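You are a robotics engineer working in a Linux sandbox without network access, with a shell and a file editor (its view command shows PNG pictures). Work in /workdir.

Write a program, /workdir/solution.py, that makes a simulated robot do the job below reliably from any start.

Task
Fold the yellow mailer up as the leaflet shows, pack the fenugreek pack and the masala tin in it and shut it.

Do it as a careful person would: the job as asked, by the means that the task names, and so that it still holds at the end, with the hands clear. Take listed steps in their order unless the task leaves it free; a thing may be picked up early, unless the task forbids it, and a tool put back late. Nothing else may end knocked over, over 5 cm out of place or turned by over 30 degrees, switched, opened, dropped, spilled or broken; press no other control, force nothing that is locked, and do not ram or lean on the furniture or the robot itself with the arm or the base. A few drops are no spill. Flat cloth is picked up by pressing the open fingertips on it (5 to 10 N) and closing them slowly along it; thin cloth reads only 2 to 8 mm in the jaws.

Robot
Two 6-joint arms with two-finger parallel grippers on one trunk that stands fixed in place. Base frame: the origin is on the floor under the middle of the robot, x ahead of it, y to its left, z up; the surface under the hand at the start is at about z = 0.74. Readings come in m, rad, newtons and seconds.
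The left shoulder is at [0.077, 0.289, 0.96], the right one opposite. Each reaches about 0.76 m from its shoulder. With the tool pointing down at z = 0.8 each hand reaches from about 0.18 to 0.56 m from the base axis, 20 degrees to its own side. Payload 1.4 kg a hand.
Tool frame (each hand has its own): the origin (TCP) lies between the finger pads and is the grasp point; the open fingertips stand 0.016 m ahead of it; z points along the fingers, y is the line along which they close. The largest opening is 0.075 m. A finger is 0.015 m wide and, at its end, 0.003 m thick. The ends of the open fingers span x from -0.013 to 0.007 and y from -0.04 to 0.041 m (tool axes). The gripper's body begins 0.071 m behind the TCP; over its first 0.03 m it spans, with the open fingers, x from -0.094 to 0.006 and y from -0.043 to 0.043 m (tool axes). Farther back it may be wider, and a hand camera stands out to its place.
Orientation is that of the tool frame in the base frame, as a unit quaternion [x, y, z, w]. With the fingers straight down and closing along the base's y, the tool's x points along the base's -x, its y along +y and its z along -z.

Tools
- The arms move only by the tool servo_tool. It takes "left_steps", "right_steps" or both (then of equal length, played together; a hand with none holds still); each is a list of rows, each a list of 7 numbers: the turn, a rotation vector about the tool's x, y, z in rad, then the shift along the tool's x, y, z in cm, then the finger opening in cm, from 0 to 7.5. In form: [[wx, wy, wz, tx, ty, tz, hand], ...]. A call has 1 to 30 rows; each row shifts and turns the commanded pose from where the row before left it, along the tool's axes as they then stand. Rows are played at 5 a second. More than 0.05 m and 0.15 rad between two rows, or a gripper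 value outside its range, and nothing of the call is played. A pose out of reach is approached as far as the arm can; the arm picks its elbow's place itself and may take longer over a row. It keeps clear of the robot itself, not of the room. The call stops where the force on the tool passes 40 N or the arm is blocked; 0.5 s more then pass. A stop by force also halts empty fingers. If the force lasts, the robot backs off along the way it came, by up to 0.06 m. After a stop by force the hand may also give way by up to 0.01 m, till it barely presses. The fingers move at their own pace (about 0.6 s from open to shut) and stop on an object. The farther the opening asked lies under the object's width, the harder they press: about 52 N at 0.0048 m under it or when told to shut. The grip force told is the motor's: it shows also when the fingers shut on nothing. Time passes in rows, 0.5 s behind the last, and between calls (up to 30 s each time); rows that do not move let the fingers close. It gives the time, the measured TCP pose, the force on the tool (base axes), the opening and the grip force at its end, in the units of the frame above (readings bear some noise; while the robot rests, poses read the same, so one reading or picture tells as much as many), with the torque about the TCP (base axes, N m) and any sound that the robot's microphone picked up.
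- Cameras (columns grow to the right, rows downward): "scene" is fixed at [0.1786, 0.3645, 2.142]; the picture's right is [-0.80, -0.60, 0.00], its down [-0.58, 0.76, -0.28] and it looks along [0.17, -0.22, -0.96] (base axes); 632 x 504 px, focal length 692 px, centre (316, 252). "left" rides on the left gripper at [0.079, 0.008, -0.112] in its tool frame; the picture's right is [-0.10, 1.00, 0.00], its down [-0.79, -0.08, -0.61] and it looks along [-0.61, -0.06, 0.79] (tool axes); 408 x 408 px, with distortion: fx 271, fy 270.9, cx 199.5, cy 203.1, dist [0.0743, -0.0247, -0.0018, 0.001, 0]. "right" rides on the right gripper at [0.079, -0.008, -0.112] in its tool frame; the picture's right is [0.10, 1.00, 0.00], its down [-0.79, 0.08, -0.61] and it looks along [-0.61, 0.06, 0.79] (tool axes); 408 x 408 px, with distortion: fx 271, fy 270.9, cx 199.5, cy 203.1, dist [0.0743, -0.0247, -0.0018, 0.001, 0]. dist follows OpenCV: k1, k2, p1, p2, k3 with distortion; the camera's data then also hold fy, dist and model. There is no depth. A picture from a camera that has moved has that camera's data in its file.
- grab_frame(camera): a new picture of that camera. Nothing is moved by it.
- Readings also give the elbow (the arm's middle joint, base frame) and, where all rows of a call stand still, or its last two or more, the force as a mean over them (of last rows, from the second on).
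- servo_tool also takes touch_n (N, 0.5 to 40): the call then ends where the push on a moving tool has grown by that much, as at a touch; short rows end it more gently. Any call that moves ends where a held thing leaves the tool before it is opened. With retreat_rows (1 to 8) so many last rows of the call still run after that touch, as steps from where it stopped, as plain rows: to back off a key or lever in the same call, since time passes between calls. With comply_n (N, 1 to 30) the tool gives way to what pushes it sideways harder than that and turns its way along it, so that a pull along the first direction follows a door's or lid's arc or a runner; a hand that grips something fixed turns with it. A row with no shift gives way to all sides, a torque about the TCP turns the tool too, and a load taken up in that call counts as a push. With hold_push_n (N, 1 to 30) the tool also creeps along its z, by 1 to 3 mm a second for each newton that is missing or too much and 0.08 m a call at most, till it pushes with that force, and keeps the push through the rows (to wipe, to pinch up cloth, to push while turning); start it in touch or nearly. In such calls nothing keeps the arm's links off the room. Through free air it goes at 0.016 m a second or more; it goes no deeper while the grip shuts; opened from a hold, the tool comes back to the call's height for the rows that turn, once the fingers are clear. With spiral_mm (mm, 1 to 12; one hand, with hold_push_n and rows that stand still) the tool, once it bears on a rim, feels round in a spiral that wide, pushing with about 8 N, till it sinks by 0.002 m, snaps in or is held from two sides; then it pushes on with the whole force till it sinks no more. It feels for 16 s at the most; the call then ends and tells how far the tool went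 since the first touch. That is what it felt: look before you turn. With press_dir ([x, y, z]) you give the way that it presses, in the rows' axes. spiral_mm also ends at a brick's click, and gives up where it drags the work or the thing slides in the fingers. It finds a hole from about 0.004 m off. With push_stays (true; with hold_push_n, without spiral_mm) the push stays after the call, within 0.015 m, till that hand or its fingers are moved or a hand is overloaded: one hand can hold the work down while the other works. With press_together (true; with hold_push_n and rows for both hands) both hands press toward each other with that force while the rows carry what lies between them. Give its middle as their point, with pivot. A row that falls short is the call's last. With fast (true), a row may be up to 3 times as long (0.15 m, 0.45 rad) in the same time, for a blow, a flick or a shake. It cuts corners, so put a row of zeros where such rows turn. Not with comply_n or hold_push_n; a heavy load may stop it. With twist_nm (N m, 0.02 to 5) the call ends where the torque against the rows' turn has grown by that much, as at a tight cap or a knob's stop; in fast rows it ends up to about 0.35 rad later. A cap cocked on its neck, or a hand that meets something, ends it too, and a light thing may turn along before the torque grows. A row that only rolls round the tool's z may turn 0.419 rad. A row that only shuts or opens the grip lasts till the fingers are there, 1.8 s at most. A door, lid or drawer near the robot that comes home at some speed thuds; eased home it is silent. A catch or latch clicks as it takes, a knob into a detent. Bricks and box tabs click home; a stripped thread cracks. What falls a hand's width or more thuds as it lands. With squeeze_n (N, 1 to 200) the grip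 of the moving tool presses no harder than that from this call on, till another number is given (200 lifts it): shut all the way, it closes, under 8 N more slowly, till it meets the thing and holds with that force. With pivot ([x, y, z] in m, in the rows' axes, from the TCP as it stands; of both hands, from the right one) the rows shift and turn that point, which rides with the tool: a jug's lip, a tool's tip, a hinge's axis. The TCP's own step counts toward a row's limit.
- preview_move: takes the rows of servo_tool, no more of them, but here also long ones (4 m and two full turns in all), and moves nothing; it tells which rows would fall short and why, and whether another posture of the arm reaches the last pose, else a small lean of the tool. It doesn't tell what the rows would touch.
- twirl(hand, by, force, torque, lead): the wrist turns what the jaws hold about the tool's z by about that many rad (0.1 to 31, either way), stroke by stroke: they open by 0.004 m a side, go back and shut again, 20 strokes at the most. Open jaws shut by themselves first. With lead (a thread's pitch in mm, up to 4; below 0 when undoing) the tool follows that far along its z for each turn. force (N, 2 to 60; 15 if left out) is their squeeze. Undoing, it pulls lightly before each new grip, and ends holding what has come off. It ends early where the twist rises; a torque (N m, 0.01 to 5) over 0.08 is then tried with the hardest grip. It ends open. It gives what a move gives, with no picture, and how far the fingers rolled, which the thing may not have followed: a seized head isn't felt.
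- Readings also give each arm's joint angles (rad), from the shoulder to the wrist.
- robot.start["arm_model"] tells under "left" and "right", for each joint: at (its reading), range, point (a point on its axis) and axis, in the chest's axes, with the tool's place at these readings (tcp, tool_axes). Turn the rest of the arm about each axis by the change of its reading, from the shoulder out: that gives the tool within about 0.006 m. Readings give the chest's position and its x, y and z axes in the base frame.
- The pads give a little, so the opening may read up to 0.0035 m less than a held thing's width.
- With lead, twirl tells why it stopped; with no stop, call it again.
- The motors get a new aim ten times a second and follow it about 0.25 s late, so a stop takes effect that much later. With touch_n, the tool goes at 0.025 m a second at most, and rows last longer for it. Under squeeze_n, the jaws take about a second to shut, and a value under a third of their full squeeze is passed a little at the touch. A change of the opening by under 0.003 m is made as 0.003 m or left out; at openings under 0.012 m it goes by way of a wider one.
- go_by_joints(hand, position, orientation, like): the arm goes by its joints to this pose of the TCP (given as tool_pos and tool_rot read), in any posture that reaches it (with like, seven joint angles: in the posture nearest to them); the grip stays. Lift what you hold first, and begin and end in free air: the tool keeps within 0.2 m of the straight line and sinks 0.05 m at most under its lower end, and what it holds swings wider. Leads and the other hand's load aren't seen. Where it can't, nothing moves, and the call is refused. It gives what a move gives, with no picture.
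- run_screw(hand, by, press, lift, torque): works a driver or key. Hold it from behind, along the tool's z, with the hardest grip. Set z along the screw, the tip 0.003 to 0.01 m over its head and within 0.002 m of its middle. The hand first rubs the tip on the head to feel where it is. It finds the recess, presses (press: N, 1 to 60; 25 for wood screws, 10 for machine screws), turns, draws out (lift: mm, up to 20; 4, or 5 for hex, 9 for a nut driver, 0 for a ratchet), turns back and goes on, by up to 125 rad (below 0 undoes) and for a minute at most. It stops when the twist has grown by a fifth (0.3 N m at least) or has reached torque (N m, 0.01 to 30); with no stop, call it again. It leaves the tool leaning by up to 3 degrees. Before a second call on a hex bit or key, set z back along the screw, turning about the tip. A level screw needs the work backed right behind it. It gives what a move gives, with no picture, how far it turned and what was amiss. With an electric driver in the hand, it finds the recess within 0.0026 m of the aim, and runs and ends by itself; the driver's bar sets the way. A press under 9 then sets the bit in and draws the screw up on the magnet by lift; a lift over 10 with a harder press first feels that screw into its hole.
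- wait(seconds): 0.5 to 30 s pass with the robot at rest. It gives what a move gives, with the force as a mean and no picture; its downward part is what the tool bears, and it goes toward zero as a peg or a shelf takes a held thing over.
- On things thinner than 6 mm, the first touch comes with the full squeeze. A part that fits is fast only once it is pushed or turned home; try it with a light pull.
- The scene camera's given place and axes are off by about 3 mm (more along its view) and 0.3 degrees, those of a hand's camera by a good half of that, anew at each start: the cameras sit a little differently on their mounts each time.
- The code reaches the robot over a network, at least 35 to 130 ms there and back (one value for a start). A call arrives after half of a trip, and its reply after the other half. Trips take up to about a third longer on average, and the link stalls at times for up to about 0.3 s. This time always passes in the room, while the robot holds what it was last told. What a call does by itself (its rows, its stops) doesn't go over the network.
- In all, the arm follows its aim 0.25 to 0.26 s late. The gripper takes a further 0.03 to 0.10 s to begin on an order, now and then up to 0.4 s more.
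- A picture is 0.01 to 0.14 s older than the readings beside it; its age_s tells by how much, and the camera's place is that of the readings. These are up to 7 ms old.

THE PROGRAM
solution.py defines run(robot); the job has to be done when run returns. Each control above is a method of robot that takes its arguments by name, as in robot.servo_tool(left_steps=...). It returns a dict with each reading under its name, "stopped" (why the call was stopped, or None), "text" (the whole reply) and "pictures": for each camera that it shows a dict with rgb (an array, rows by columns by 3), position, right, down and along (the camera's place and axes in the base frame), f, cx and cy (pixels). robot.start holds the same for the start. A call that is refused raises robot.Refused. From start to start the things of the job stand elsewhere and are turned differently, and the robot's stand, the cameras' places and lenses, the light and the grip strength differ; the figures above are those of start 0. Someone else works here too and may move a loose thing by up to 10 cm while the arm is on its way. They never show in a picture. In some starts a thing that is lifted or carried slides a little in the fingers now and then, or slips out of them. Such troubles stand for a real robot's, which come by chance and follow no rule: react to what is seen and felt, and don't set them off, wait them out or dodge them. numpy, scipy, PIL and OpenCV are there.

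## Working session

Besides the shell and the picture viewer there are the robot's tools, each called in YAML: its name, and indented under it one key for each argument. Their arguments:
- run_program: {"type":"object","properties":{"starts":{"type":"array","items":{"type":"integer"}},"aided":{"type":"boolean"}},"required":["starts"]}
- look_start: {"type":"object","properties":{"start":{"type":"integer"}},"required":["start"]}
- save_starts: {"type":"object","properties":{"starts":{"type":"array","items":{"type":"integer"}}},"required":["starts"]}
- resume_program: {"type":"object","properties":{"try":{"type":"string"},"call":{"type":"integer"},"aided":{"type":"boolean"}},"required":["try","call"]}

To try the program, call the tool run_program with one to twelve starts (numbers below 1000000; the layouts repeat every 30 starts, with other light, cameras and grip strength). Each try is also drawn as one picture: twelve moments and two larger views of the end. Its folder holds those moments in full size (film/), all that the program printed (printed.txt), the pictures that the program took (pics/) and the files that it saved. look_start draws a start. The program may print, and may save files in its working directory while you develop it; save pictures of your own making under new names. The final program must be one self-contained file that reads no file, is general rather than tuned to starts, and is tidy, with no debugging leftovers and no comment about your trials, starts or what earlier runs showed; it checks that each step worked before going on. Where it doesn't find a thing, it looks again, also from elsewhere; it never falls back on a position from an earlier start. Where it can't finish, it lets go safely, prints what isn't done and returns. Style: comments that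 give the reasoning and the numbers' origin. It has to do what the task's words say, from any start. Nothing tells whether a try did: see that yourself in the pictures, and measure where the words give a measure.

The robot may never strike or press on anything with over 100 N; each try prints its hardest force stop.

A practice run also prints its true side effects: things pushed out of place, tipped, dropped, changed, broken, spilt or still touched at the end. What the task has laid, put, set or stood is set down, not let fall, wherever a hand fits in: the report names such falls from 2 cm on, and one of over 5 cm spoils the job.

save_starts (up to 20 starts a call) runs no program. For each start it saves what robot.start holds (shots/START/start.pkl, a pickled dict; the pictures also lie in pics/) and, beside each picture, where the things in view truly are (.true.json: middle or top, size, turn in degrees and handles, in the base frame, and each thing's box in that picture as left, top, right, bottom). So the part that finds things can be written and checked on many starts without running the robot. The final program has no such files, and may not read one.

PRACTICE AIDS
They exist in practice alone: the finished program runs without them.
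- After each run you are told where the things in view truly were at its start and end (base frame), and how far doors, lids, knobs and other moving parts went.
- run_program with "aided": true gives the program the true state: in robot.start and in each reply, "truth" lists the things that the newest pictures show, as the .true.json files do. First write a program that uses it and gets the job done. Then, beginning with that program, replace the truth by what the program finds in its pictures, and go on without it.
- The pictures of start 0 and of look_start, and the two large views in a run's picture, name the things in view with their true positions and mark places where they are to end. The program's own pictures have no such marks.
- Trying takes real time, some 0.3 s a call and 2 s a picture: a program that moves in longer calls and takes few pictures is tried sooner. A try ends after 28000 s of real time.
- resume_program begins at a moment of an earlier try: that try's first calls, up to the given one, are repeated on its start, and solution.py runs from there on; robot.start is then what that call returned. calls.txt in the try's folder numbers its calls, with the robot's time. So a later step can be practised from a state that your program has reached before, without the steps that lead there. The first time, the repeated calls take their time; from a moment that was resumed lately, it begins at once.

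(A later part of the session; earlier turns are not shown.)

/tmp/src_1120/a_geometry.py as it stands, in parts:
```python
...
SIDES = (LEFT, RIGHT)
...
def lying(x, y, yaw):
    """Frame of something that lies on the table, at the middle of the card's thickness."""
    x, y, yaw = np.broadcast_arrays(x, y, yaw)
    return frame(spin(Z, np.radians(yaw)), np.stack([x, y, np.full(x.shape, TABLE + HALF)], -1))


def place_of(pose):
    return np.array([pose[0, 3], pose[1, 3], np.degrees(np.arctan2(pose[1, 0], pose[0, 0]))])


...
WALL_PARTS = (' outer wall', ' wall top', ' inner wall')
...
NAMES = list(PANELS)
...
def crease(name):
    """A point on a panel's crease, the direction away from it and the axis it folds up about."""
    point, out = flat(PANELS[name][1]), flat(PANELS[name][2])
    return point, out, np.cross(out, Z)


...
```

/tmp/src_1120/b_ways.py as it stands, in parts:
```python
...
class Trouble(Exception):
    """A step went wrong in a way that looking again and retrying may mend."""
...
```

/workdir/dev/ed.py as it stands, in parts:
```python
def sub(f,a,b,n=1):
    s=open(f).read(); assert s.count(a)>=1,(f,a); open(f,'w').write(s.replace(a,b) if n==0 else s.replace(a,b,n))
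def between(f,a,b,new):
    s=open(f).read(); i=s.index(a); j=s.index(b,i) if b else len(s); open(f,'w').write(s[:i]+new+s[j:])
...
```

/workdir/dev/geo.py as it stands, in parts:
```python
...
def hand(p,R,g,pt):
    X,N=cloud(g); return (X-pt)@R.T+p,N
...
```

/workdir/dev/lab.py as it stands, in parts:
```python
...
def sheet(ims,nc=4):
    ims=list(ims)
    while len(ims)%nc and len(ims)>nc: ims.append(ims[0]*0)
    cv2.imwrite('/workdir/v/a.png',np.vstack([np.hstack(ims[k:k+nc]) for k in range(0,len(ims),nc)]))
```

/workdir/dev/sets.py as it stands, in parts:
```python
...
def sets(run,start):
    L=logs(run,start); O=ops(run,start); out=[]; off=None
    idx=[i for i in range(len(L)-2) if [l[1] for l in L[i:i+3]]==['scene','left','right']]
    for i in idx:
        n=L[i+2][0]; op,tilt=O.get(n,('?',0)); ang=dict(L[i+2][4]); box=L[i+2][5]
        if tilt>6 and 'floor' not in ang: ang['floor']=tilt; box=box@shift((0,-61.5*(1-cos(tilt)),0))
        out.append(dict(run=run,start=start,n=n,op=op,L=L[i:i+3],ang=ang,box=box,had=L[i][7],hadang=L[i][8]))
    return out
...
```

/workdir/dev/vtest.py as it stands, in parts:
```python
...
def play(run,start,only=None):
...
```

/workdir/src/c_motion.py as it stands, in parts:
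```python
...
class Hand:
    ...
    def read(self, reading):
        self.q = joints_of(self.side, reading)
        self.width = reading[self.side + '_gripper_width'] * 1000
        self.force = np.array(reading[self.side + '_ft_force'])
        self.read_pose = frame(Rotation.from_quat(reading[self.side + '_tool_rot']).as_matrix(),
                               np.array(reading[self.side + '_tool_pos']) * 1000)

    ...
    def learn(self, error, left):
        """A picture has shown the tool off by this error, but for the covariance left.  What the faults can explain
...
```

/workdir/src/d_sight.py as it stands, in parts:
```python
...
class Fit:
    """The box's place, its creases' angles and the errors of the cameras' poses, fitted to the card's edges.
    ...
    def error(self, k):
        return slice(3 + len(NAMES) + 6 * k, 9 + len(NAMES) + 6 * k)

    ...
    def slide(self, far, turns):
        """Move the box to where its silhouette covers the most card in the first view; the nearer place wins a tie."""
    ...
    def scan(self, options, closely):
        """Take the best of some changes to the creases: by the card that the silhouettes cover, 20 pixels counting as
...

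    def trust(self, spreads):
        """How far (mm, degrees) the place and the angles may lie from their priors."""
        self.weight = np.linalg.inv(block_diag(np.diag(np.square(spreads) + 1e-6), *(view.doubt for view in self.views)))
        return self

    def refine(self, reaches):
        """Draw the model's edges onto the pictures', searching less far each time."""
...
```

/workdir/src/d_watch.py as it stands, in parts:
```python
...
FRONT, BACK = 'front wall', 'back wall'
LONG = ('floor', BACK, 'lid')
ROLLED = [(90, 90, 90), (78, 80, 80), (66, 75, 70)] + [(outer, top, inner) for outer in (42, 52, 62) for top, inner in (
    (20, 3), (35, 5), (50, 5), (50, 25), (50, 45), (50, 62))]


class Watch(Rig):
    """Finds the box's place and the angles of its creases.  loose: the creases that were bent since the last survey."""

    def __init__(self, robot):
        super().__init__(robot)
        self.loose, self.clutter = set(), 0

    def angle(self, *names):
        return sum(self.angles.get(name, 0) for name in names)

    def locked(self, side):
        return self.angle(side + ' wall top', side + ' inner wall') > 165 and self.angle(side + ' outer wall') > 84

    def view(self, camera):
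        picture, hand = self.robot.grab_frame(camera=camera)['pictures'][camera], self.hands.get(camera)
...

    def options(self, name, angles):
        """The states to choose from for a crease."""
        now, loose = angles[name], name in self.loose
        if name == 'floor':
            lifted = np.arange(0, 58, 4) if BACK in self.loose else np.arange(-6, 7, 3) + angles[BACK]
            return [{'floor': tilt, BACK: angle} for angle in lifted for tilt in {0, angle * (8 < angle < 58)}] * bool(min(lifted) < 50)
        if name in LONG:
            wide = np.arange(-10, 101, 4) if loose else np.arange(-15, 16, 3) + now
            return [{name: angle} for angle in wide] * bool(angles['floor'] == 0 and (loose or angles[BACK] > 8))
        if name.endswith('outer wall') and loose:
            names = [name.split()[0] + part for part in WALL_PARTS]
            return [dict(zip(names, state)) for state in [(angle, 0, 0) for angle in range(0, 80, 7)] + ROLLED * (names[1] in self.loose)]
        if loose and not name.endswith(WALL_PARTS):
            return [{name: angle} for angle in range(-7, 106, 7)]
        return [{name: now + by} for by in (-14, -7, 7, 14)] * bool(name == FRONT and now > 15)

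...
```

```bash
cd /workdir; cat src/b_ways.py; cat dev/vtest.py dev/dry.py dev/lab.py dev/ed.py
```

```text
# ---------------------------------------------------------------- ways of using a hand on the box
class Trouble(Exception):
    """A step went wrong in a way that looking again and retrying may mend."""


class Slip(Trouble):
    """The robot has felt something leave the jaws."""


class Ways:
    """Alternatives for one hand.  Each is a few key poses in the floor's frame, one for each stage; a stage is
    (angles of the creases, jaw opening, panels that the fingers may touch)."""

    def __init__(self, options, stages, press=0):
        self.stages, self.press, self.barred = stages, press, {}
        poses = np.array([o[0] for o in options]).reshape(max(len(options), 1), -1, 4, 4)
        room = np.min(moved(poses, CORNERS)[..., 2], axis=(1, 2), initial=99) - 6
        clouds = [cloud(stage[0]) for stage in stages]
        for i, (points, (_, opening, touching)) in enumerate(zip(clouds, stages) if options else ()):
            live = np.flatnonzero(room > 1)
            raised = points[:, 2] > 2
            free = ~np.isin(DOT_PANEL[raised], [INDEX[name] for name in touching])
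            for part in np.array_split(live, len(live) // 100 + 1):
                local = moved(inverse(poses[part, i % poses.shape[1]]), points[raised]).astype(np.float32)
                gap = np.minimum(body_gap(local).min(-1, initial=99) - 3,
                                 finger_gap(local[:, free], opening).min(-1, initial=99))
                room[part] = np.minimum(room[part], gap - HALF)
        keep = np.flatnonzero(room[:len(options)] > 1)
        if not len(keep):
            raise Trouble('the card leaves no room for the hand')
        self.poses, self.room = poses[keep], room[keep]
        self.merit = np.minimum(self.room, 12) / 12 - np.array([options[i][1] for i in keep])
        self.details = [options[i][2] for i in keep]
        self.trees = [cKDTree(points) for points in (clouds if poses.shape[1] > 1 else [np.vstack(clouds)])]

    def reach(self, hand, box, spare, some=slice(None)):
        """Scores and joint angles of the ways with the box there, and which of them this arm can follow."""
        poses = box @ self.poses[some]
        q, margin = hand.roughly(poses)
        margin = np.minimum(margin, 0.08 + (trunk_gap(poses) - 5 - self.press * 0.7) / 120).min(-1, initial=9)
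        score = self.merit[some] + np.minimum(margin, 0.35) / 0.35
        if self.press:
            score -= np.maximum(softness(hand.side, q[:, 0]) * 16 - 8, 0) / 10
        if self.barred:
            margin = margin - 9 * self.barred[hand.side][some]
        return score, q, np.flatnonzero((margin > spare) & (abs(np.diff(q, axis=1)).max((1, 2), initial=0) < 1.7))

    def unhindered(self, box, ground, some):
        return ground.above(moved(box @ self.poses[some], HULL)).min((1, 2), initial=99) > 3

    def hope(self, hand, box, ground):
        """A quick guess at the best score, from a sample of the ways."""
        some = np.argsort(-self.merit)[::len(self.merit) // 100 + 1]
        score, _, good = self.reach(hand, box, 0.13, some)
        return score[good[self.unhindered(box, ground, some[good])]].max(initial=-9)

    def ranked(self, hand, box, ground, spare, most=100):
        """(score, index, joints) of the ways that this arm can follow with its links clear of the card, best first."""
        side = hand.side
        score, q, good = self.reach(hand, box, spare)
        if self.press:
            tips = moved(box @ self.poses[good, 0], TIP + np.outer((-1, 1), Y) * self.stages[0][1] / 2)
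            good = good[tips[..., 0].min(-1) > ground.edge + 12]
        good = good[np.argsort(-score[good])[:most]]
        aimed = forward(side, q[good] - levers(side, q[good], TIP)[..., 2] * self.press / STIFFNESS)[0]
        good = good[self.unhindered(box, ground, good) & (trunk_gap(aimed).min(-1) > 12)]
        links = moved(inverse(box), bones(forward(side, q[good])[1])[..., 8:, :])
        gap = np.min([tree.query(links[:, i], distance_upper_bound=LINK + 20)[0].min(-1)
                      for i, tree in enumerate(self.trees)], 0) - LINK
        score[good] -= 0.9 * (np.maximum(20 - gap, 0) / 20) ** 2
        return [(score[i], i, q[i]) for i in sorted(good[gap > 0], key=lambda i: -score[i])]


def pointing(along, across, tip):
    """Tool pose with the fingers along one direction, closing along another, the fingertip at a point."""
    return frame(np.array([np.cross(across, along), across, along]).T, tip) @ shift(-TIP)


def upright(heading, aside, ahead, tip=(0, 0, 0)):
    """Fingers down with the camera toward heading, then the wrist leaned toward +v (ahead) and +u (aside)."""
    lean = spin(Y, np.radians(aside)) @ spin(X, np.radians(-ahead))
    return pointing(lean @ -Z, lean @ (sin(heading), -cos(heading), 0), tip)


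LEANS = [(a, b) for a in (-45, -30, -15, 0, 15, 30, 45) for b in (-40, -25, -10, 5, 20) if np.hypot(a, b) < 53]


def blend(a, b, part):
    return {name: a.get(name, 0) * (1 - part) + b.get(name, 0) * part for name in {*a, *b}}


def between(path, part):
    """The creases' angles some part of the way along a list of states."""
    i = min(int(part * (len(path) - 1)), len(path) - 2)
    return blend(path[i], path[i + 1], part * (len(path) - 1) - i)


class Bite:
    """Jaws from above across an ear of the back wall, to tilt it about the wall's crease.  The inner finger goes
    into the cut between ear and side wall."""
    MIDDLE, SPAN = 31.4, 55.8

    def __init__(self, along, camera, lean):
        self.along, self.camera, self.lean = along, X * camera, lean

    def pose(self, tilt, height=1):
        up, out = Z * cos(tilt) - Y * sin(tilt), Y * cos(tilt) + Z * sin(tilt)
        along = -up * cos(self.lean) - self.camera * sin(self.lean)
        across = np.cross(along, self.camera * cos(self.lean) - up * sin(self.lean))
        return pointing(along, across, (self.along, 61.5, height) + out * self.MIDDLE)


def bite_ways(angles, tilt):
    touching = ('back wall', 'lid', 'left back ear', 'right back ear', 'left wing', 'right wing')
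    bites = [Bite(along, camera, lean) for along in (-118, 118) for camera in (1, -1) for lean in (12, 18, 25, 33)]
    options = [([bite.pose(angle) for angle in (0, tilt / 2, tilt)], abs(bite.lean - 16) / 80, bite) for bite in bites]
    return Ways(options, [(angles, 75, touching)] + [({**angles, 'back wall': angle}, Bite.SPAN, touching) for angle in (tilt / 2, tilt)], 20)


def grasps(name, depth):
    """Tool poses on the flat blank that pinch a panel about depth deep, across any stretch of its free edge."""
    for angle in range(0, 360, 15):
        along = np.array([cos(angle), sin(angle), 0])
        for point, normal in zip(*rim(OUTLINE[name], 16)):
            tip = point + along * depth
            before = point - np.outer((3, 12, 25), along)
            if normal @ along < -0.7 and outside(name, tip) < -12 and abs(tip[0]) < 68 and \
                    all((outside(other, before) > 1).all() for other in NAMES):
                for across in (Z, -Z):
                    yield pointing(along, across, tip), 0.5 * (1 + normal @ along)


def pinch_ways(name, path, entry=None, leave=3, depth=22):
    """Pinch a panel and carry it through a list of states.  With entry, the open jaws come in as they would for that
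    state, and shutting them bends the panel there from the first state."""
    i = INDEX[name]
    start = entry or path[0]
    parts = np.linspace(0, 1, 5)
    states = [between([start] + path[1:], part) for part in parts]
    frames = np.array([folded(state)[i] for state in states])
    first = folded(path[0])[i]
    options = []
    for grasp, cost in grasps(name, depth):
        near = frames[0] @ grasp
        near[:3, 3] += moved(first @ grasp, TIP - 10 * Z) - moved(near, TIP - 10 * Z)
        poses = [near @ shift(-(depth + 18) * Z), near, *(frames @ grasp)]
        options.append((poses, cost, grasp))
    return Ways(options, [(path[0], 44, ())] * 2 + [(state, 3, [name]) for state in states[:-1]] + [(states[-1], leave, [name])])


def pins(spots):
    return lambda path: hold_ways(path, spots)


def hold_ways(path, spots):
    """One shut hand presses the blank on the table, at one of these (u, v, cost)."""
    poses = [(upright(heading, *lean), np.hypot(*lean) / 150) for heading in range(0, 360, 30) for lean in LEANS]
    options = [([shift((u, v, HALF)) @ pose], cost + more, None)
               for u, v, cost in spots for pose, more in poses]
    touching = ['floor'] + [side + part for side in SIDES for part in WALL_PARTS]
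    return Ways(options, [(between(path, part), 0, touching) for part in np.linspace(1, 0, 11)], 16)


def grip_ways(path, upright_at=87):
    """One hand holds the box by its front wall, which it keeps upright."""
    first, *rest = [{**state, 'front wall': upright_at} for state in path]
    return pinch_ways('front wall', [path[0], *rest], first, leave=30)


FINGER_EDGES = np.array([(x, y, z) for z in np.arange(16, -40, -2.)
                         for x in (np.interp(z, FINGER[:, 0], FINGER[:, 1]), FINGER_BACK)
                         for y in (0, np.interp(z, FINGER[:, 0], FINGER[:, 2]))])
SHUT_EDGES = np.vstack([FINGER_EDGES, FINGER_EDGES * (1, -1, 1)])


def behind(name, panel, spot, hand, edges=SHUT_EDGES, face=1):
    """The hand, turned as given, with its fingertip at a spot of a panel and then drawn back till it only just
    touches the panel's underside (face -1: its upper side)."""
    pose = shift(moved(panel, flat(spot))) @ hand
    local = moved(inverse(panel) @ pose, edges)
    depth = np.where(outside(name, local) < 0, face * local[..., 2], 0).max(-1) + HALF
    return shift(-face * depth[..., None] * panel[:3, 2]) @ pose


def facing(path):
    """1 where a path folds the card further, -1 where it opens it or tips it on its back."""
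    name = max(path[-1], key=lambda name: abs(path[-1][name] - path[0].get(name, 0)))
    return -1 if name == 'floor' or path[-1][name] < path[0].get(name, 0) else 1


def pushing(path, spot, hand, sway, part):
    """Pose some part of the way through a push; the hand sways by (aside, ahead) degrees over the whole of it."""
    name, first, later = spot[0], np.array(spot[1]), np.array(spot[-1])
    hand = turn(Y, sway[0] * part) @ turn(X, -sway[1] * part) @ hand
    return behind(name, folded(between(path, part))[INDEX[name]], first + (later - first) * min(4 * part, 1), hand, face=facing(path))


def push_ways(path, spots, touching=(), sways=((0, 0),), leans=LEANS):
    """Shut fingers push the card through a list of states.  spots: a panel and the (u, v) where they bear at first,
    and later."""
    parts = np.linspace(0, 1, 7)
    states = [between(path, part) for part in parts]
    hands = np.array([upright(heading, *lean) for heading in range(0, 360, 30) for lean in leans])
    options = []
    for spot in spots:
        panels = np.array([folded(state)[INDEX[spot[0]]] for state in states]) @ frame(np.diag([1, facing(path), facing(path)]))
        for sway in sways:
            poses = np.stack([pushing(path, spot, hands, sway, part) for part in parts], 1)
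            # Fingers that have to move along their own length towards the wrist would only slide off the edge.
            slip = -(poses[..., :3, 2] * panels[:, :3, 2]).sum(-1).min(1)
            # Where the shaft bears on the panel's edge instead of the tip on its face, the push has other levers.
            aloof = -moved(inverse(panels) @ poses, TIP)[:, :3, 2].min(1)
            cost = (1 + poses[..., 2, 2].mean(1)) / 2 + np.maximum(slip - 0.3, 0) + np.maximum(aloof - 8, 0) / 12
            clear = shift(-10 * panels[0, :3, 2]) @ poses[:, :1]
            poses = np.concatenate([clear @ shift(-45 * Z), clear, poses], 1)
            good = (slip < 0.9) & (moved(poses, TIP)[..., 2].min(1) > 2)
            options += [(poses[i], cost[i] + np.hypot(*sway) / 300, (spot, hands[i], sway)) for i in np.flatnonzero(good)]
    names = {spot[0] for spot in spots}
    return Ways(options, [(path[0], 0, ()), (path[0], 0, names)] + [(state, 0, (*names, *touching)) for state in states])


class Roll:
    """The inner fingertip takes a side wall from the table up, over the top and down inside the box.  Pushed at its
    far end, the card gives at one crease after the other, from the floor outward, each time where the lever is
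    longest.  On the way the jaws open, so that the outer finger backs the wall, and at the end they squeeze it."""
    # Outer wall, wall top and inner wall (degrees); the fingertip's distance from the inner wall's crease; the hand's
    # lean; the outer finger's distance from the upright wall; the shift toward the front that keeps the hand off the
    # lid's wing.
    RAISE = [(8, 0, 0, 52, 48, 0, 0), (35, 3, 3, 48, 48, 0, 0), (65, 3, 3, 47, 48, 0, 0), (92, 5, 5, 46, 42, 0, 0)]
    OVER = [(40, 0, 0, 36, 44, 0, 20), (65, 3, 3, 36, 44, 0, 20), (91, 6, 5, 35, 40, 10, 20), (91, 22, 12, 33, 36, 22, 20),
            (91, 55, 14, 27, 28, 20, 20), (90, 75, 15, 22, 21, 14, 20), (90, 90, 16, 19, 16, 9, 20),
            (90, 90, 40, 28, 2, 3, 14), (90, 90, 66, 44, -13, 0, 4), (90, 76, 104, 44, -13, 0, 0), (90, 90, 90, 44, -2, 0, 0)]

    def __init__(self, keys, side, angles, along, heading, ahead):
        self.side, self.angles, self.heading, self.ahead = side, angles, heading, ahead
        self.names = [side + part for part in WALL_PARTS]
        now = [angles.get(name, 0) for name in self.names]
        self.flat = now[0] < 12
        self.keys = np.array(keys, float)
        self.keys[:, -1] = along - self.keys[:, -1]
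        if self.flat:
            self.keys[0, -1] = -28
        else:
            # Creases that were bent before keep what they have, and the fingertip starts a little behind the card.
            self.keys[:, :3] = np.maximum(self.keys[:, :3], np.minimum(now, 90))
            self.keys[0, 0] = now[0] - 5

    def at(self, step):
        """Pose, opening, the inner wall's axes and state at a key, or between two."""
        *angles, reach, lean, spare, along = (np.interp(step, range(len(self.keys)), column) for column in self.keys.T)
        state, name, sign = {**self.angles, **dict(zip(self.names, angles))}, self.names[2], SIGN[self.side]
        panel, spot = folded(state)[INDEX[name]], (sign * (173 + reach), along)
        hand = upright(self.heading, sign * lean, self.ahead)
        tip = moved(panel, (*spot, -HALF))
        across = 104.7 + spare - sign * tip[0]
        opening = np.clip(across / cos(lean) if lean > 0 else across * cos(lean) - (64.6 - tip[2]) * sin(lean), 0, 72)
        inner = np.array([1, -np.sign(hand[0, 1] * sign), 1])
        gap = Y * inner * opening / 2
        edges = FINGER_EDGES * inner + gap if opening else SHUT_EDGES
        return behind(name, panel, spot, hand @ shift(-gap), edges), opening, panel[:3, :3], state


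def roll_ways(keys, side, angles):
    options, touching = [], [side + part for part in (*WALL_PARTS, ' front ear', ' back ear')]
    for along in (-24, -16, -8, 0, 12, 24):
        for heading in (-90,) if keys is Roll.OVER else range(0, 360, 30):
            for ahead in (-38, -31, -24, -15, -5, 5):
                roll = Roll(keys, side, angles, along, heading, ahead)
                stops = [roll.at(i) for i in range(len(keys))]
                outset = shift((22 * SIGN[side], 0, 0) * np.array(roll.flat)) @ stops[0][0] @ shift(-35 * Z)
                options.append(([outset] + [stop[0] for stop in stops], abs(along) / 80 + abs(ahead) / 150, roll))
    return Ways(options, [(angles, stops[0][1], touching)] + [(state, opening, touching) for _, opening, _, state in stops])


class Astride:
    """Open jaws astride the ridge between lid and flap.  Keys: the angles of lid and flap; the rear fingertip's
    distance from the ridge and its gap to the lid; the same for the front fingertip and the flap."""

    def __init__(self, keys, angles, along, heading, aside):
        self.keys, self.angles, self.along, self.hand = np.array(keys, float), angles, along, upright(heading, aside, 0)

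    def at(self, step):
        """Pose, opening, the flap's axes and state at a key, or between two."""
        lid, flap, back, off_lid, down, off_flap = (np.interp(step, range(len(self.keys)), column) for column in self.keys.T)
        state = {**self.angles, 'lid': lid, 'flap': flap}
        panels = folded(state)[[INDEX['lid'], INDEX['flap']]]
        rear, front = carried(panels, [0, 1], np.array([(self.along, 243 - back, -HALF - off_lid), (self.along, 243 + down, -HALF - off_flap)]))
        across = rear - front
        pose = shift((rear + front) / 2) @ frame(spin(X, np.arctan2(across[2], across[1]))) @ self.hand
        return pose, np.linalg.norm(across), panels[1, :3, :3], state


def astride_ways(keys, angles):
    options = []
    for along in (-30, 0, 30):
        for heading in (0, 180):
            for aside in (-30, -20, -10, 0, 10, 20, 30):
                way = Astride(keys, angles, along, heading, aside)
                stops = [way.at(i) for i in range(len(keys))]
                options.append(([stops[0][0] @ shift(-25 * Z)] + [stop[0] for stop in stops], abs(along) / 80 + abs(aside) / 50, way))
    return Ways(options, [(angles, stops[0][1], ())] + [(state, opening, ('lid', 'flap', 'front wall')) for _, opening, _, state in stops])


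def side_grip(size, lean, roll, flip):
    """Tool pose in an item's frame, whose origin is the middle of its underside: jaws across its width, with the
    lower fingertip 3 mm above the underside."""
    return upright(180 * flip, lean, roll, (0, 0, 3 + abs(sin(roll)) * size[1] / 2))


GRIPS = [(lean, flip) for lean in (-36, -24, -12, 0, 12, 24, 36) for flip in (0, 1)]


def place_ways(angles, size, rest):
    """Lower an item into the box on to this height, its length along the box's."""
    options = []
    for lean, flip in GRIPS:
        for v in (-8, 0):
            for yaw in (-8, 0, 8, 172, 180, 188):
                pose = shift((0, v, rest)) @ turn(Z, yaw) @ side_grip(size, lean, 0, flip)
                poses = [shift((82 - rest) * part * Z) @ pose for part in (1, 0.5, 0)]
                options.append((poses, abs(lean) / 90 + abs(sin(yaw)), GRIPS.index((lean, flip))))
    return Ways(options, [(angles, size[1] + 8, ())] * 3)


CORE = np.array([(-44, 0, -130), (-44, 0, -80), (-22, 0, -30), (0, 0, 0), (30, 0, -120), (85, 0, -120.)])
GIRTH = np.r_[[52] * 15, [41] * 3, 48, 57, 47, 22, 22, 22]
APART = GIRTH[:, None] + GIRTH
APART[-len(CORE):, -len(CORE):] = -99
SKIN = np.vstack([BULK, finger_points(0), finger_points(60)])


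def arms_gap(side, q, other_q):
    """Room between two arms, for all their postures.  The girths include the margin that the robot keeps."""
    pose, points = forward(side, q)
    other_pose, other_points = forward(other(side), other_q)
    mine = np.concatenate([bones(points), moved(pose, CORE)], -2)
    links = np.linalg.norm(mine[..., None, :] - np.vstack([bones(other_points), moved(other_pose, CORE)]), axis=-1) - APART
    local = moved(inverse(pose), moved(other_pose, SKIN))
    return np.minimum(links.min((-1, -2)), np.minimum(body_gap(local), finger_gap(local, 0)).min(-1) - 10)


def other(side):
    return LEFT if side == RIGHT else RIGHT


def choose(hands, box, ground, work, hold=None, spare=0.08):
    """Best (score, side, way of working, way of holding) with the box there, or None."""
    best = None
    for side in SIDES:
        workers = work.ranked(hands[side], box, ground, spare)
        holders = hold.ranked(hands[other(side)], box, ground, spare) if hold and workers else []
        for score, i, q in workers[:8]:
            j = None
            if hold:
                if not holders:
                    break
                held = np.array([h[2][-1] for h in holders[:100]])
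                gaps = np.min([arms_gap(other(side), held, at) for at in q], 0)
                total = np.array([h[0] for h in holders[:100]]) + np.minimum(gaps, 40) / 40 - 99 * (gaps < 13)
                score, j = score + total.max() - 3, holders[total.argmax()][1]
            if score > -50 and (best is None or score > best[0]):
                best = (score, side, i, j)
    return best


# closed-loop survey test on logged pictures:  vtest.py run:start ...
exec(open('/workdir/dev/sets.py').read())
def expect(op,a):
    w=op.replace('trouble ','').split(); s=w[0]; what=' '.join(w[:-1]); e={}
    if what=='back wall not lifted': e={BACK:26}
    elif what=='front wall not lifted': e={FRONT:a[FRONT]}
    elif what in('lid not lifted','lid in the way'): e={BACK:76,'floor':0}
    elif what=='tip': e={'floor':a[BACK]}
    elif what=='raise_front': e={FRONT:.66*float(w[-1])-10,'floor':0}
    elif what=='lift_lid': e={BACK:.66*float(w[-1])-10,'floor':0}
    elif what=='front wall not up': e={FRONT:80}
    elif what=='back wall not up': e={BACK:85,'left back ear':-6,'right back ear':-6}
    elif 'ear' in what: e={' '.join(w[:3]):82}
    elif 'wall not lifted' in what: e={s+' outer wall':48}
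    elif 'locked' in what: e={**{s+p:90 for p in WALL_PARTS}}
    elif 'wing' in what: e={s+' wing':88}
    elif 'flap' in what: e={'flap':52,'lid':2}
    elif 'shut' in what: e={'lid':90,'flap':89}
    return e
class Fake:
    Refused=Exception
    def grab_frame(s,camera): return [l[3] for l in s.L if l[1]==camera][0]
def play(run,start,only=None):
    S=sets(run,start); st=pickle.load(open(glob.glob('/workdir/runs/%03d_start%s'%(run,start))[0]+'/log.pkl','rb'))[0]; rb=Fake(); rb.start=st; g=Watch(rb); out=[]
    first=S[0]['op']=='start' and S[0]['n']<20
    if first:
        l=logs(run,start)[1]; H={h:Hand(h,l[2]) for h in SIDES}; v=View(l[3]['pictures']['scene'],H.values()); g.box=lying(*find_blank(v)[1])
        f=Fit([v],place_of(g.box),{}); g.clutter=cv2.dilate(np.uint8(v.card>0)&(1-cv2.dilate(f.silhouette(0,f.panels()),disc(8))),disc(1))
    else: g.box=S[0]['had']; g.angles.update(S[0]['hadang']); g.angles={k:g.angles[k] for k in NAMES}
    prev=None; off=np.zeros(3)
    for d in S:
        rb.L=d['L']
        for h in g.hands.values(): h.read(d['L'][0][2]); h.twist,h.offset=np.eye(3),np.zeros(3)
        if d['op']=='drag': g.box=lying(*(place_of(d['had'])+off)); g.loose|={FRONT}
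        e=expect(d['op'],g.angles); g.loose|=set(e)
        if 'trouble' not in d['op']: g.angles.update(e)
        t=time.process_time(); f=g.survey(); t=time.process_time()-t
        tr=vec(d['ang']); tr[0]*=tr[0]>6; err=vec(g.angles)-tr; dp=place_of(g.box)-place_of(d['box']); off=dp*(1,1,0) if d is S[0] else off
        out.append(dict(run=run,start=start,n=d['n'],op=d['op'],err=err,tr=tr,dp=dp-off,t=t,met=[f.met[f.view_of==k].mean() if (f.view_of==k).any() else 0 for k in range(3)],mis=[f.mismatch(k) for k in range(3)]))
        if only and d['n'] in only: out[-1]['ims']=[draw(f,k) for k in range(3)]
        hid=[INDEX[s+p] for s in SIDES if tr[INDEX[s+' wall top']]>70 and tr[INDEX[s+' outer wall']]>85 for p in(' wall top',' inner wall')]
        if hid: err[hid]=np.repeat(err[hid].reshape(-1,2).sum(1),2)/2
        bad=abs(err)>6
        if bad.any() or abs(dp-off)[:2].max()>7 or abs(dp[2])>2.5:
            print(run,start,d['n'],d['op'],(dp-off).round(),*['%s %.0f/%.0f'%(short(NAMES[i]),tr[i]+err[i],tr[i]) for i in np.flatnonzero(bad)],(np.array(out[-1]['met'])*100).round().astype(int),(out[-1]['mis'][0]*100).round(),flush=True)
            if abs(err).max()>12: g.angles=dict(zip(NAMES,tr)); g.box=lying(*(place_of(d['box'])+off))
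        if only and d['n']>=max(only): break
    return out
if __name__=='__main__':
    from multiprocessing import Pool
    jobs=[tuple(map(int,a.split(':'))) for a in sys.argv[1:]]
    with Pool(2) as p: R=sum(p.starmap(play,jobs,1),[])
    pickle.dump(R,open('/tmp/vtest.pkl','wb'))
    E_=np.array([r['err'] for r in R]); T=np.array([r['tr'] for r in R]); ok=abs(E_)<12
    print(len(R),'surveys %.1f s'%np.mean([r['t'] for r in R]),'bad',(abs(E_).max(1)>6).sum(),'pose sd',np.std([r['dp'] for r in R],0))
    print(*['%s %.1f±%.1f'%(short(n),E_[m,i].mean(),E_[m,i].std()) for i,n in enumerate(NAMES) if (m:=ok[:,i]&(abs(T[:,i])>10)).any()])
# dry run: an ideal robot; the card does not move
import sys,os,pickle,runpy,glob,time,numpy as np
os.makedirs('/tmp/dry%s'%sys.argv[1:2][0:1].__repr__().strip("[]'"),exist_ok=True); os.chdir('/tmp/dry%s'%sys.argv[1:2].__repr__().strip("[]'")); sys.path.insert(0,'/workdir')
from util import load
G=runpy.run_path('/workdir/solution.py'); st,tr=load(int(sys.argv[1]) if len(sys.argv)>1 else 19); st['truth']=[]; st['t']=999*int(os.environ.get('RES',0))
class Rb:
    start=st; Refused=Exception; T=0
    def servo_tool(s,**k): s.T+=.2*len(k.get('left_steps') or k.get('right_steps'))+.7; return dict(st,t=s.T,stopped=None,text='t:')
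    def wait(s,seconds): s.T+=seconds; return dict(st,t=s.T,stopped=None,text='t:')
    def grab_frame(s,camera): return {'pictures':{camera:None}}
def heard(s,r):
    for h in s.hands.values(): h.q=h.goal; h.read_pose=G['forward'](h.side,h.q)[0]; h.width=max(h.opening,3) if h.opening<30 or h.opening>74 else (54 if h.opening<44.5 else h.opening+6)
G['Rig'].heard=heard; G['Sight'].loud=False; G['Sight'].dry=True; rb=Rb(); t=time.time(); g=G['Job'](G['Spy'](rb))
g.robot.things={k:v for k,v in tr.items() if 'yellow' not in k}
try: G['main'](g); ok='dry ok'
except G["Trouble"] as e:
    import traceback; ok="TROUBLE %s"%e
print(''.join(l for l in open('out.txt') if '==' not in l and ' F ' not in l),end=''); print(ok,'%.0f s sim, %.0f s cpu'%(rb.T,time.time()-t))
import sys,time,pickle,glob,os; sys.path[:0]=['/workdir/dev','/workdir']
exec(''.join(open('/workdir/src/'+f).read() for f in('a_geometry.py','b_ways.py','c_motion.py','d_sight.py','d_watch.py')))
np.set_printoptions(precision=1,suppress=True,linewidth=170)
def logs(run,start='*'): return pickle.load(open(glob.glob('/workdir/runs/%03d_start%s'%(run,start))[0]+'/log.pkl','rb'))[1]
def mkview(l,raw=False,seat=None):
    n,c,rd,r,ang,box=l[:6]; H={h:Hand(h,rd) for h in SIDES}
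    if len(l)>6:
        for h in H:
            for k in('seat',) if raw else l[6][h]: H[h].__dict__[k]=l[6][h][k]
    if seat is not None and c in H: H[c].seat=seat[c]
    return View(r['pictures'][c],H.values(),H.get(c))
def draw(f,k,zoom=1,crop=None):
    v=f.views[k]; P=f.panels(); own,spots,across,inside=f.edges(k,P); im=v.picture['rgb'][...,::-1].copy(); im=(255*(im/255.)**.8).astype(np.uint8); im[v.seen<.5]//=2
    q=project(v.picture,moved(inverse(f.camera(k)),carried(P,own,spots))); o=np.zeros(2)
    if not v.rider:
        c=project(v.picture,moved(inverse(f.camera(k)),P[0,:3,3]+(30,0,30))); zoom=408/(v.picture['f']/np.linalg.norm(P[0,:3,3]-v.pose[:3,3])*560); o=204-c*zoom
    elif zoom!=1: o=204-q.mean(0)*zoom
    im=cv2.warpAffine(im,np.array([[zoom,0,o[0]],[0,zoom,o[1]]],float),(408,408),flags=cv2.INTER_CUBIC)
    if len(own):
        found,clear,_,_=f.measure(k,P,(own,spots,across,inside),2)
        for p,a,b,i in zip(q*zoom+o,found,clear,inside): cv2.circle(im,tuple(p.round().astype(int).tolist()),1,((255,0,0) if i else (0,160,0)) if b>.5 and abs(a)<1.5 else (0,0,255),-1)
    return im
def sheet(ims,nc=4):
    ims=list(ims)
    while len(ims)%nc and len(ims)>nc: ims.append(ims[0]*0)
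    cv2.imwrite('/workdir/v/a.png',np.vstack([np.hstack(ims[k:k+nc]) for k in range(0,len(ims),nc)]))
def sub(f,a,b,n=1):
    s=open(f).read(); assert s.count(a)>=1,(f,a); open(f,'w').write(s.replace(a,b) if n==0 else s.replace(a,b,n))
def between(f,a,b,new):
    s=open(f).read(); i=s.index(a); j=s.index(b,i) if b else len(s); open(f,'w').write(s[:i]+new+s[j:])
A,B,C,D,E,F,XX='src/a_geometry.py','src/b_ways.py','src/c_motion.py','src/d_sight.py','src/e_job.py','dev/d_aid.py','dev/x.py'
W='src/d_watch.py'
```

```bash
cd /workdir; cp -r src /tmp/src_1125; cat dev/sets.py; grep -h "B(" runs/08[5-9]_*/out.txt runs/090*/out.txt | grep -E "B\(-?[0-9]{2,}|B\(-?[0-9]+ -?[0-9]{2,}" | cut -c1-110 | head -20; grep -il "someone\|moved by" runs/08*/* 2>/dev/null | head; ls runs/090_start13
```

```text
# survey sets out of the logs
exec(open('/workdir/dev/lab.py').read())
import re
def ops(run,start):
    o={}; cur=op='start'; tilt={}
    for l in open(glob.glob('/workdir/runs/%03d_start%s'%(run,start))[0]+'/out.txt'):
        if l.startswith('--'): cur=op=l[3:].strip()
        if l.startswith('drag'): cur='drag'
        if l.startswith('TROUBLE'): cur='trouble '+op
        m=re.match(r'(\d+) == ',l)
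        if m:
            t=re.search(r'tilt(\d+)',l); o[int(m[1])]=(cur,int(t[1]) if t else 0); cur=op if cur=='drag' else cur
    return o
def sets(run,start):
    L=logs(run,start); O=ops(run,start); out=[]; off=None
    idx=[i for i in range(len(L)-2) if [l[1] for l in L[i:i+3]]==['scene','left','right']]
    for i in idx:
        n=L[i+2][0]; op,tilt=O.get(n,('?',0)); ang=dict(L[i+2][4]); box=L[i+2][5]
        if tilt>6 and 'floor' not in ang: ang['floor']=tilt; box=box@shift((0,-61.5*(1-cos(tilt)),0))
        out.append(dict(run=run,start=start,n=n,op=op,L=L[i:i+3],ang=ang,box=box,had=L[i][7],hadang=L[i][8]))
    return out
def short(n): return {'flap':'TF','floor':'B'}.get(n,''.join(w[0] for w in n.replace('wing','lid wing').split()).upper())
def vec(a): return np.array([a.get(n,0) for n in NAMES],float)
127 l -161 -8 18 F 0 0 -1 w0 B(-12 -85 -27) BW=71 RLW=1
146 r 119 -10 72 F -1 -1 -3 w0 B(-11 -53 -23) BW=68
139 l 48 -138 40 F -0 4 -1 w2 B(17 -66 -12) tilt2 FW=81 BW=67
228 == t=504 [390. 119. -95.] B(2 -10 0)
249 r 126 -42 39 F -3 2 1 w2 B(37 11 9) BW=74
381 l -52 -69 37 F 2 0 -0 w2 B(-77 7 -17) LOW=21
428 r 73 -66 84 F -3 1 -1 w26 B(40 -5 0) FW=89 RWT=95
433 == t=926 [ 358.  124. -105.] B(40 -5 0)
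661 l -157 -7 40 F 3 -3 -0 w3 B(-94 55 1)
679 r 126 -49 41 F -6 0 1 w3 B(82 18 -9)
693 r -5 45 179 F 3 -2 4 w45 B(-7 10 -1) TF=86
694 r -6 46 173 F 7 -4 4 w42 B(-7 10 -1) TF=97
695 r -6 51 164 F 7 -5 3 w37 B(-7 11 -1) TF=117
696 r -8 5 148 F -6 0 5 w34 B(-7 11 -1) BW=91 L=30 RLW=85 TF=109
697 r 2 -25 108 F -1 -0 4 w34 B(1 16 0) LLW=88 L=60 RLW=88 TF=100
698 r 2 -30 105 F -0 -0 6 w31 B(1 17 0) L=62
699 r 6 -40 74 F -1 -0 4 w31 B(2 22 0) L=79 TF=82
700 r 6 -41 69 F -0 0 -1 w29 B(2 22 0) FW=90 L=85 TF=63
701 r 7 -42 71 F -0 0 0 w29 B(2 22 0) TF=60
702 r 7 -45 71 F 1 0 1 w32 B(3 22 0) TF=55
calls.txt
film
film.png
ground.pkl140461102344592
ground.pkl140461108795712
log.pkl
out.txt
pics
printed.txt
solution.py
st
```

```bash
cd /workdir; cat > /tmp/e1.py <<'EOF'
exec(open('dev/ed.py').read())
sub(W,"""ROLLED = [(90, 90, 90), (78, 80, 80), (66, 75, 70)] + [(outer, top, inner) for outer in (42, 52, 62) for top, inner in (
    (20, 3), (35, 5), (50, 5), (50, 25), (50, 45), (50, 62))]
""","""ROLLED = [(90, 90, 90), (78, 80, 80), (66, 75, 70)] + [(outer, top, inner) for outer in (4, 18, 32, 42, 52, 62) for top, inner in (
    (22, 3), (38, 5), (38, 25), (38, 45), (38, 66), (52, 20), (52, 60))]
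""")
sub(W,'''    """Finds the box's place and the angles of its creases.  loose: the creases that were bent since the last survey."""

    def __init__(self, robot):
        super().__init__(robot)
        self.loose, self.clutter = set(), 0
''','''    """Finds the box's place and the angles of its creases.  known: the angles at the last survey; loose: the creases
    that have been worked on since."""

    def __init__(self, robot):
        super().__init__(robot)
        self.known, self.loose, self.clutter = dict(self.angles), set(), 0

    def expect(self, changes):
        self.angles.update(changes)
        self.loose |= set(changes)
''')
between(W,"    def options(self, name, angles):",None,'''    def options(self, name, angles, loose):
        """The states to choose from for a crease."""
        now = angles[name]
        if name == 'floor':
            lifted = np.arange(0, 58, 4) if BACK in loose else np.arange(-6, 7, 3) + angles[BACK]
            return [{'floor': tilt, BACK: angle} for angle in lifted for tilt in {0, angle * (8 < angle < 58)}] * bool(min(lifted) < 50)
        if name in LONG:
            wide = np.arange(-10, 101, 4) if name in loose else np.arange(-15, 16, 3) + now
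            return [{name: angle} for angle in wide] * bool(angles['floor'] == 0 and (name in loose or angles[BACK] > 8))
        if name.endswith('outer wall') and name in loose:
            names = [name.split()[0] + part for part in WALL_PARTS]
            return [dict(zip(names, state)) for state in [(angle, 0, 0) for angle in range(0, 80, 7)] + ROLLED * (names[1] in loose)]
        if name in loose and not name.endswith(WALL_PARTS):
            return [{name: angle} for angle in range(-7, 106, 7)]
        return [{name: now + by} for by in (-14, -7, 7, 14)] * bool(name == FRONT and now > 15)

    def spreads(self, angles, bent):
        """A crease that has never been bent lies flat to within a degree, and a locked wall holds its ears square."""
        fixed = [side + part for side in SIDES for part in (*WALL_PARTS, ' front ear', ' back ear')
                 if angles[side + ' wall top'] > 84 and angles[side + ' outer wall'] > 84]
        return [0.01 if name in fixed or (name == 'floor' and angles[name] == 0)
                else bent if abs(angles[name]) > 3 or (name == 'lid' and angles[BACK] > 50) else 1 for name in NAMES]

    def locate(self, views, place, angles, loose, far):
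        """Silhouettes give the rough place and state, edges set the hands' cameras right, and then all is done again."""
        fit = Fit(views, place, angles)
        fit.slide(far, range(-far // 16 * 4, far // 4 + 1, 4))
        for closely in (False, True):
            for name in NAMES:
                if options := self.options(name, fit.angles(), loose):
                    fit.scan(options, closely and name not in LONG)
            if not closely:
                fit.slide(25, range(-4, 5, 2))
            reaches = (8, 6, 4, 3, 2, 2) if closely else (40, 30) * (not all(hand.sighted for hand in self.hands.values())) + (20, 14, 10, 6, 4, 3)
            fit.trust([6, 6, 2] + self.spreads(fit.angles(), 5 if closely else 3)).refine(reaches)
        return fit

    def survey(self, least=0.5):
        """Look with all three cameras.  A good fit meets 75 to 95 % of its edge points and a wrong one under 40 %; then
        the search is widened, and carried on from the best so far."""
        views, fits = [self.view(camera) for camera in ('scene', *SIDES)], []
        bent = self.loose | {name for name in NAMES if abs(self.known[name]) > 3} | {FRONT, BACK}
        for angles, loose, far in ((self.angles, self.loose, 128), (self.known, bent, 128), (self.angles, bent, 256), (None, bent, 48), (None, NAMES, 48)):
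            best = max(fits, key=Fit.quality, default=None)
            if best and best.quality() > 0.68:
                break
            with suppress(Trouble):
                start = (best.x[:3], best.angles()) if best and not angles else (place_of(self.box), angles or self.angles)
                fits.append(self.locate(views, *start, loose, far))
        best = max(fits, key=Fit.quality, default=None)
        if best and best.quality() > least:
            self.adopt(best)
            return best

    def adopt(self, fit):
        self.box, self.angles, self.loose = lying(*fit.x[:3]), fit.angles(), set()
        self.angles['floor'] = self.angles[BACK] * (self.angles['floor'] > 4)
        for side in filter(self.locked, SIDES):
            self.angles.update({side + part: 90 for part in (*WALL_PARTS, ' front ear', ' back ear')})
        self.known = dict(self.angles)
        for k, view in enumerate(fit.views):
            if view.rider and fit.quality(k) > 0.45:
                view.rider.learn(*fit.found_error(k))

    def look(self, hand):
        """A close look from where a hand is about to work.  Holding the box shifts it by some millimetres."""
        view, fits = self.view(hand.side), []
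        for reaches in ((24, 16, 10, 6, 4, 3, 2, 2), (60, 45, 30, 20, 14, 10, 6, 4, 3, 2)):
            with suppress(Trouble):
                fit = Fit([view], place_of(self.box), self.angles).trust([3, 3, 1.2] + self.spreads(self.angles, 4)).refine(reaches)
                if fit.quality() > 0.45:
                    self.box = lying(*fit.x[:3])
                    hand.learn(*fit.found_error(0))
                    return fit
        fit = Fit([self.view('scene')], place_of(self.box), self.angles)
        fit.slide(128, range(-32, 33, 4))
        if (abs(fit.x[:3] - place_of(self.box)) > (15, 15, 6)).any():
            raise Trouble('the box has moved')
''')
sub(D,"""    def trust(self, spreads):""",'''    def quality(self, k=None):
        """The share of the edge points that the pictures, or one of them, show where the fit has them."""
        met = self.met if k is None else self.met[self.view_of == k]
        return met.sum() / (len(met) + 10)

    def found_error(self, k):
        """The error of a view's pose, and its covariance."""
        return self.x[self.error(k)], np.linalg.inv(self.sureness)[self.error(k), self.error(k)]

    def trust(self, spreads):''')
sub('dev/vtest.py',"f=g.survey()","f=g.survey(0)")
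sub('dev/vtest.py',"g.angles={k:g.angles[k] for k in NAMES}","g.angles={k:g.angles[k] for k in NAMES}; g.known=dict(g.angles)")
sub('dev/vtest.py',"if abs(err).max()>12: g.angles=dict(zip(NAMES,tr));","if abs(err).max()>12: g.angles=dict(zip(NAMES,tr)); g.known=dict(g.angles);")
sub('dev/vtest.py',"t=t,met=","t=t,q=f.quality(),met=")
EOF
python3 /tmp/e1.py; ls -d runs/07[6-9]* runs/08* runs/09* | sed 's/runs.//; s/_start/:/' | tr '\n' ' '; export OMP_NUM_THREADS=1; time python3 dev/vtest.py 76:0 83:2 81:0 86:3 90:13 2>&1 | cut -c1-200
```

```text
076:0 076:10 076:13 076:21 076:5 076:8 077:0 078:0 079:0 080:0 081:0 082:0 083:1 083:12 083:14 083:17 083:2 083:3 083:4 083:6 083:7 083:9 084:12 085:3 086:3 087:0 088:0 089:0 090:1 090:10 090:13 090:14 090:19 76 0 222 back wall not up 0 [-0.  0.  0.] RLW 3/9 [95 96 89] [0. 0.]
76 0 397 right wall not locked 0 [-1. -0.  0.] RWT 39/20 RIW 45/61 [94 83 85] [1. 0.]
76 0 431 left wall not locked 0 [-0.  0.  0.] RWT 37/19 RIW 44/59 [90 83 78] [0. 0.]
83 2 410 trouble right wall not locked 0 [43.  5. 17.] FW 22/84 BW 102/82 TF -21/-0 LFE 49/80 LBE 89/82 LLW -11/0 RFE 66/82 RBE -0/89 ROW 79/52 RWT 0/35 RIW 0/71 RLW 17/6 [45 29 22] [9. 4.]
83 2 505 right wall not locked 1 [-0. -1.  0.] LWT 50/43 RWT 43/35 RIW 64/71 [91 83 87] [1. 0.]
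83 2 516 drag [-0. -3.  1.] LWT 50/43 RWT 42/35 RIW 65/71 [86 82 87] [0. 0.]
83 2 553 left wall not locked 1 [-1. -3.  0.] LWT 61/70 LIW 72/108 RWT 44/35 RIW 63/71 [84 80 86] [1. 0.]
86 3 133 start [ 0.  0. 28.] FW 102/83 BW 39/68 LFE 84/-1 LBE 21/-0 LOW 70/0 LWT 83/1 LIW 82/0 LLW -5/1 RFE 84/-1 RBE 13/-0 RLW 23/1 [16 12 15] [18.  4.]
81 0 426 start [-23. 100.  -0.] BW 100/87 L -8/11 TF 13/0 LFE 28/84 LBE 21/84 LOW 61/44 LWT 52/1 LIW 61/1 LLW 92/1 RFE 1/90 RBE 1/90 ROW 4/90 RWT 12/79 RIW 33/100 [62 37 26] [3. 0.]
86 3 145 drag [77. 28.  0.] [95 92 93] [0. 0.]
86 3 174 start [77. 29. -0.] LBE -1/-13 RBE -2/-13 [90 86 80] [0. 0.]
86 3 189 left front ear not in 0 [77. 29. -0.] [94 83 91] [0. 0.]
86 3 201 drag [77. 29. -0.] [87 87 90] [0. 0.]
86 3 217 left back ear not in 0 [77. 28.  0.] [93 91 85] [0. 0.]
86 3 228 drag [77. 29. -1.] [97 90 88] [0. 0.]
86 3 243 right front ear not in 0 [77. 29. -1.] [97 90 89] [0. 0.]
86 3 255 drag [76. 28.  0.] [97 91 89] [0. 0.]
86 3 270 right back ear not in 0 [77. 29.  0.] [96 93 87] [0. 0.]
86 3 291 trouble right wall not lifted 0 [77. 29.  0.] [95 91 89] [0. 0.]
86 3 311 left wall not lifted 0 [77. 28. -0.] [93 90 87] [0. 0.]
86 3 332 right wall not lifted 1 [77. 28.  0.] [92 90 89] [0. 0.]
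86 3 375 right wall not locked 0 [77. 29. -0.] LOW 52/22 [82 84 76] [0. 0.]
86 3 387 drag [77. 29. -0.] [97 90 92] [0. 0.]
86 3 433 left wall not locked 0 [77. 29. -0.] [94 86 85] [0. 0.]
81 0 482 start [ -19. -103.    0.] BW 97/89 L -4/6 LFE -1/90 LBE -1/90 LOW 22/90 LWT 1/91 LIW -1/88 RFE 7/90 RBE 97/90 ROW 0/90 RWT -5/85 RIW 5/95 RLW 93/7 [41 27 22] [25.  3.]
90 13 95 raise_front 100 [ 1.  0. -0.] B 32/26 [84 83 83] [0. 0.]
90 13 576 left wing not folded 0 [0. 0. 0.] L -7/-1 [96 90 68] [15.  0.]
120 surveys 0.8 s bad 14 pose sd [25.8 16.3  3. ]
B 0.3±2.6 FW -0.1±1.2 BW 0.4±1.3 L -1.0±1.8 TF -1.1±0.7 LFE 0.9±1.0 LBE 0.5±1.4 LOW -0.4±1.2 LWT 0.4±2.4 LIW 0.4±1.5 LLW -0.7±1.6 RFE 0.7±1.1 RBE 0.2±2.2 ROW 0.1±0.9 RWT 1.2±2.2 RIW -0.4±2.1 RLW -0.1±
real	0m59.008s
user	1m40.984s
sys	0m0.778s
```

```bash
cd /workdir; cat > /tmp/t8.py <<'EOF'
import sys
exec(open('/workdir/dev/vtest.py').read().split("if __name__")[0])
R=play(83,2,[410]); sheet(R[-1]['ims'],3)
d=[d for d in sets(83,2) if d['n']==410][0]; print(place_of(d['box']),place_of(d['had']),place_of([e for e in sets(83,2) if e['n']<410][-1]['box']))
EOF
python3 /tmp/t8.py | cut -c1-200; grep -n -B22 "^410 ==" runs/083_start2/out.txt | cut -c1-120
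```

```text
83 2 410 trouble right wall not locked 0 [43.  5. 17.] FW 22/84 BW 102/82 TF -21/-0 LFE 49/80 LBE 89/82 LLW -11/0 RFE 66/82 RBE -0/89 ROW 79/52 RWT 0/35 RIW 0/71 RLW 17/6 [45 29 22] [9. 4.]
[420. 194. -81.] [440. 198. -76.] [443. 198. -76.]
157-382 r 86 71 181 F -0 6 -3 w0 tilt5 BW=88 LBE=84 FW=91 LFE=88 L=2 RBE=84
158-384 r 124 149 163 F -1 7 -2 w0 BW=77 LOW=42 LBE=82 FW=86 LFE=82 RBE=81
159-387 r 111 -21 97 F 3 -4 1 w25 ROW=90 RBE=90 RFE=90 RWT=4 RIW=4
160-388 r 113 -18 92 F 3 -4 1 w42 RWT=8 RIW=6
161-389 r 114 -16 85 F 4 -5 2 w56 RWT=12 RIW=10
162-390 r 106 -15 78 F 3 -5 2 w59 RBE=92 RWT=30 RIW=13
163-391 r 99 -15 70 F 3 -3 5 w59 RBE=95 RWT=48
164-392 r 97 -16 70 F 3 -2 4 w54 RWT=54
165-393 r 95 -15 68 F 2 -3 4 w44 RBE=96 RWT=62
166-394 r 95 -15 67 F 3 -4 5 w41 ROW=88 RBE=94 RWT=68
167-395 r 93 -15 66 F 2 -4 6 w38 RIW=20
168-396 r 95 -14 56 F 2 -3 6 w36 ROW=90 RWT=52 RIW=67
169-397 r 93 -13 49 F 2 -3 4 w33 ROW=88 RBE=89 RWT=50 RIW=83
170-398 r 93 -11 43 F 2 -4 6 w34 RWT=45 RIW=100
171-399 r 95 -8 37 F 2 -8 9 w36 RIW=107
172-400 r 96 -2 39 F -3 -1 6 w23 B(-1 2 2) ROW=90 RBE=91 RWT=46 RIW=115
173-401 r 97 -1 40 F -1 -3 8 w11 B(-1 3 2) RWT=52 RIW=123
174-402 !! ['stopped in row 8 (right hand): the arm was blocked; the commanded pose is now the measured one']
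175-403 r 98 -5 6 F -1 0 1 w10 B(-1 2 1) BW=82 RWT=59 RIW=120
176-TROUBLE the right arm was stopped: stopped in row 8 (right hand): the arm was blocked; the commanded pose is now the
177-404 r 91 -32 37 F -3 5 -1 w30 RBE=89 RWT=48 RIW=102
178-405 l -96 -67 76 F 1 -0 -3 w23 B(2 -1 -1) ROW=88
179:410 == t=991 [420. 194. -81.] B(-1 -20 -5) FW=84 LFE=80 ROW=52 RFE=82 RWT=35 RIW=71
```

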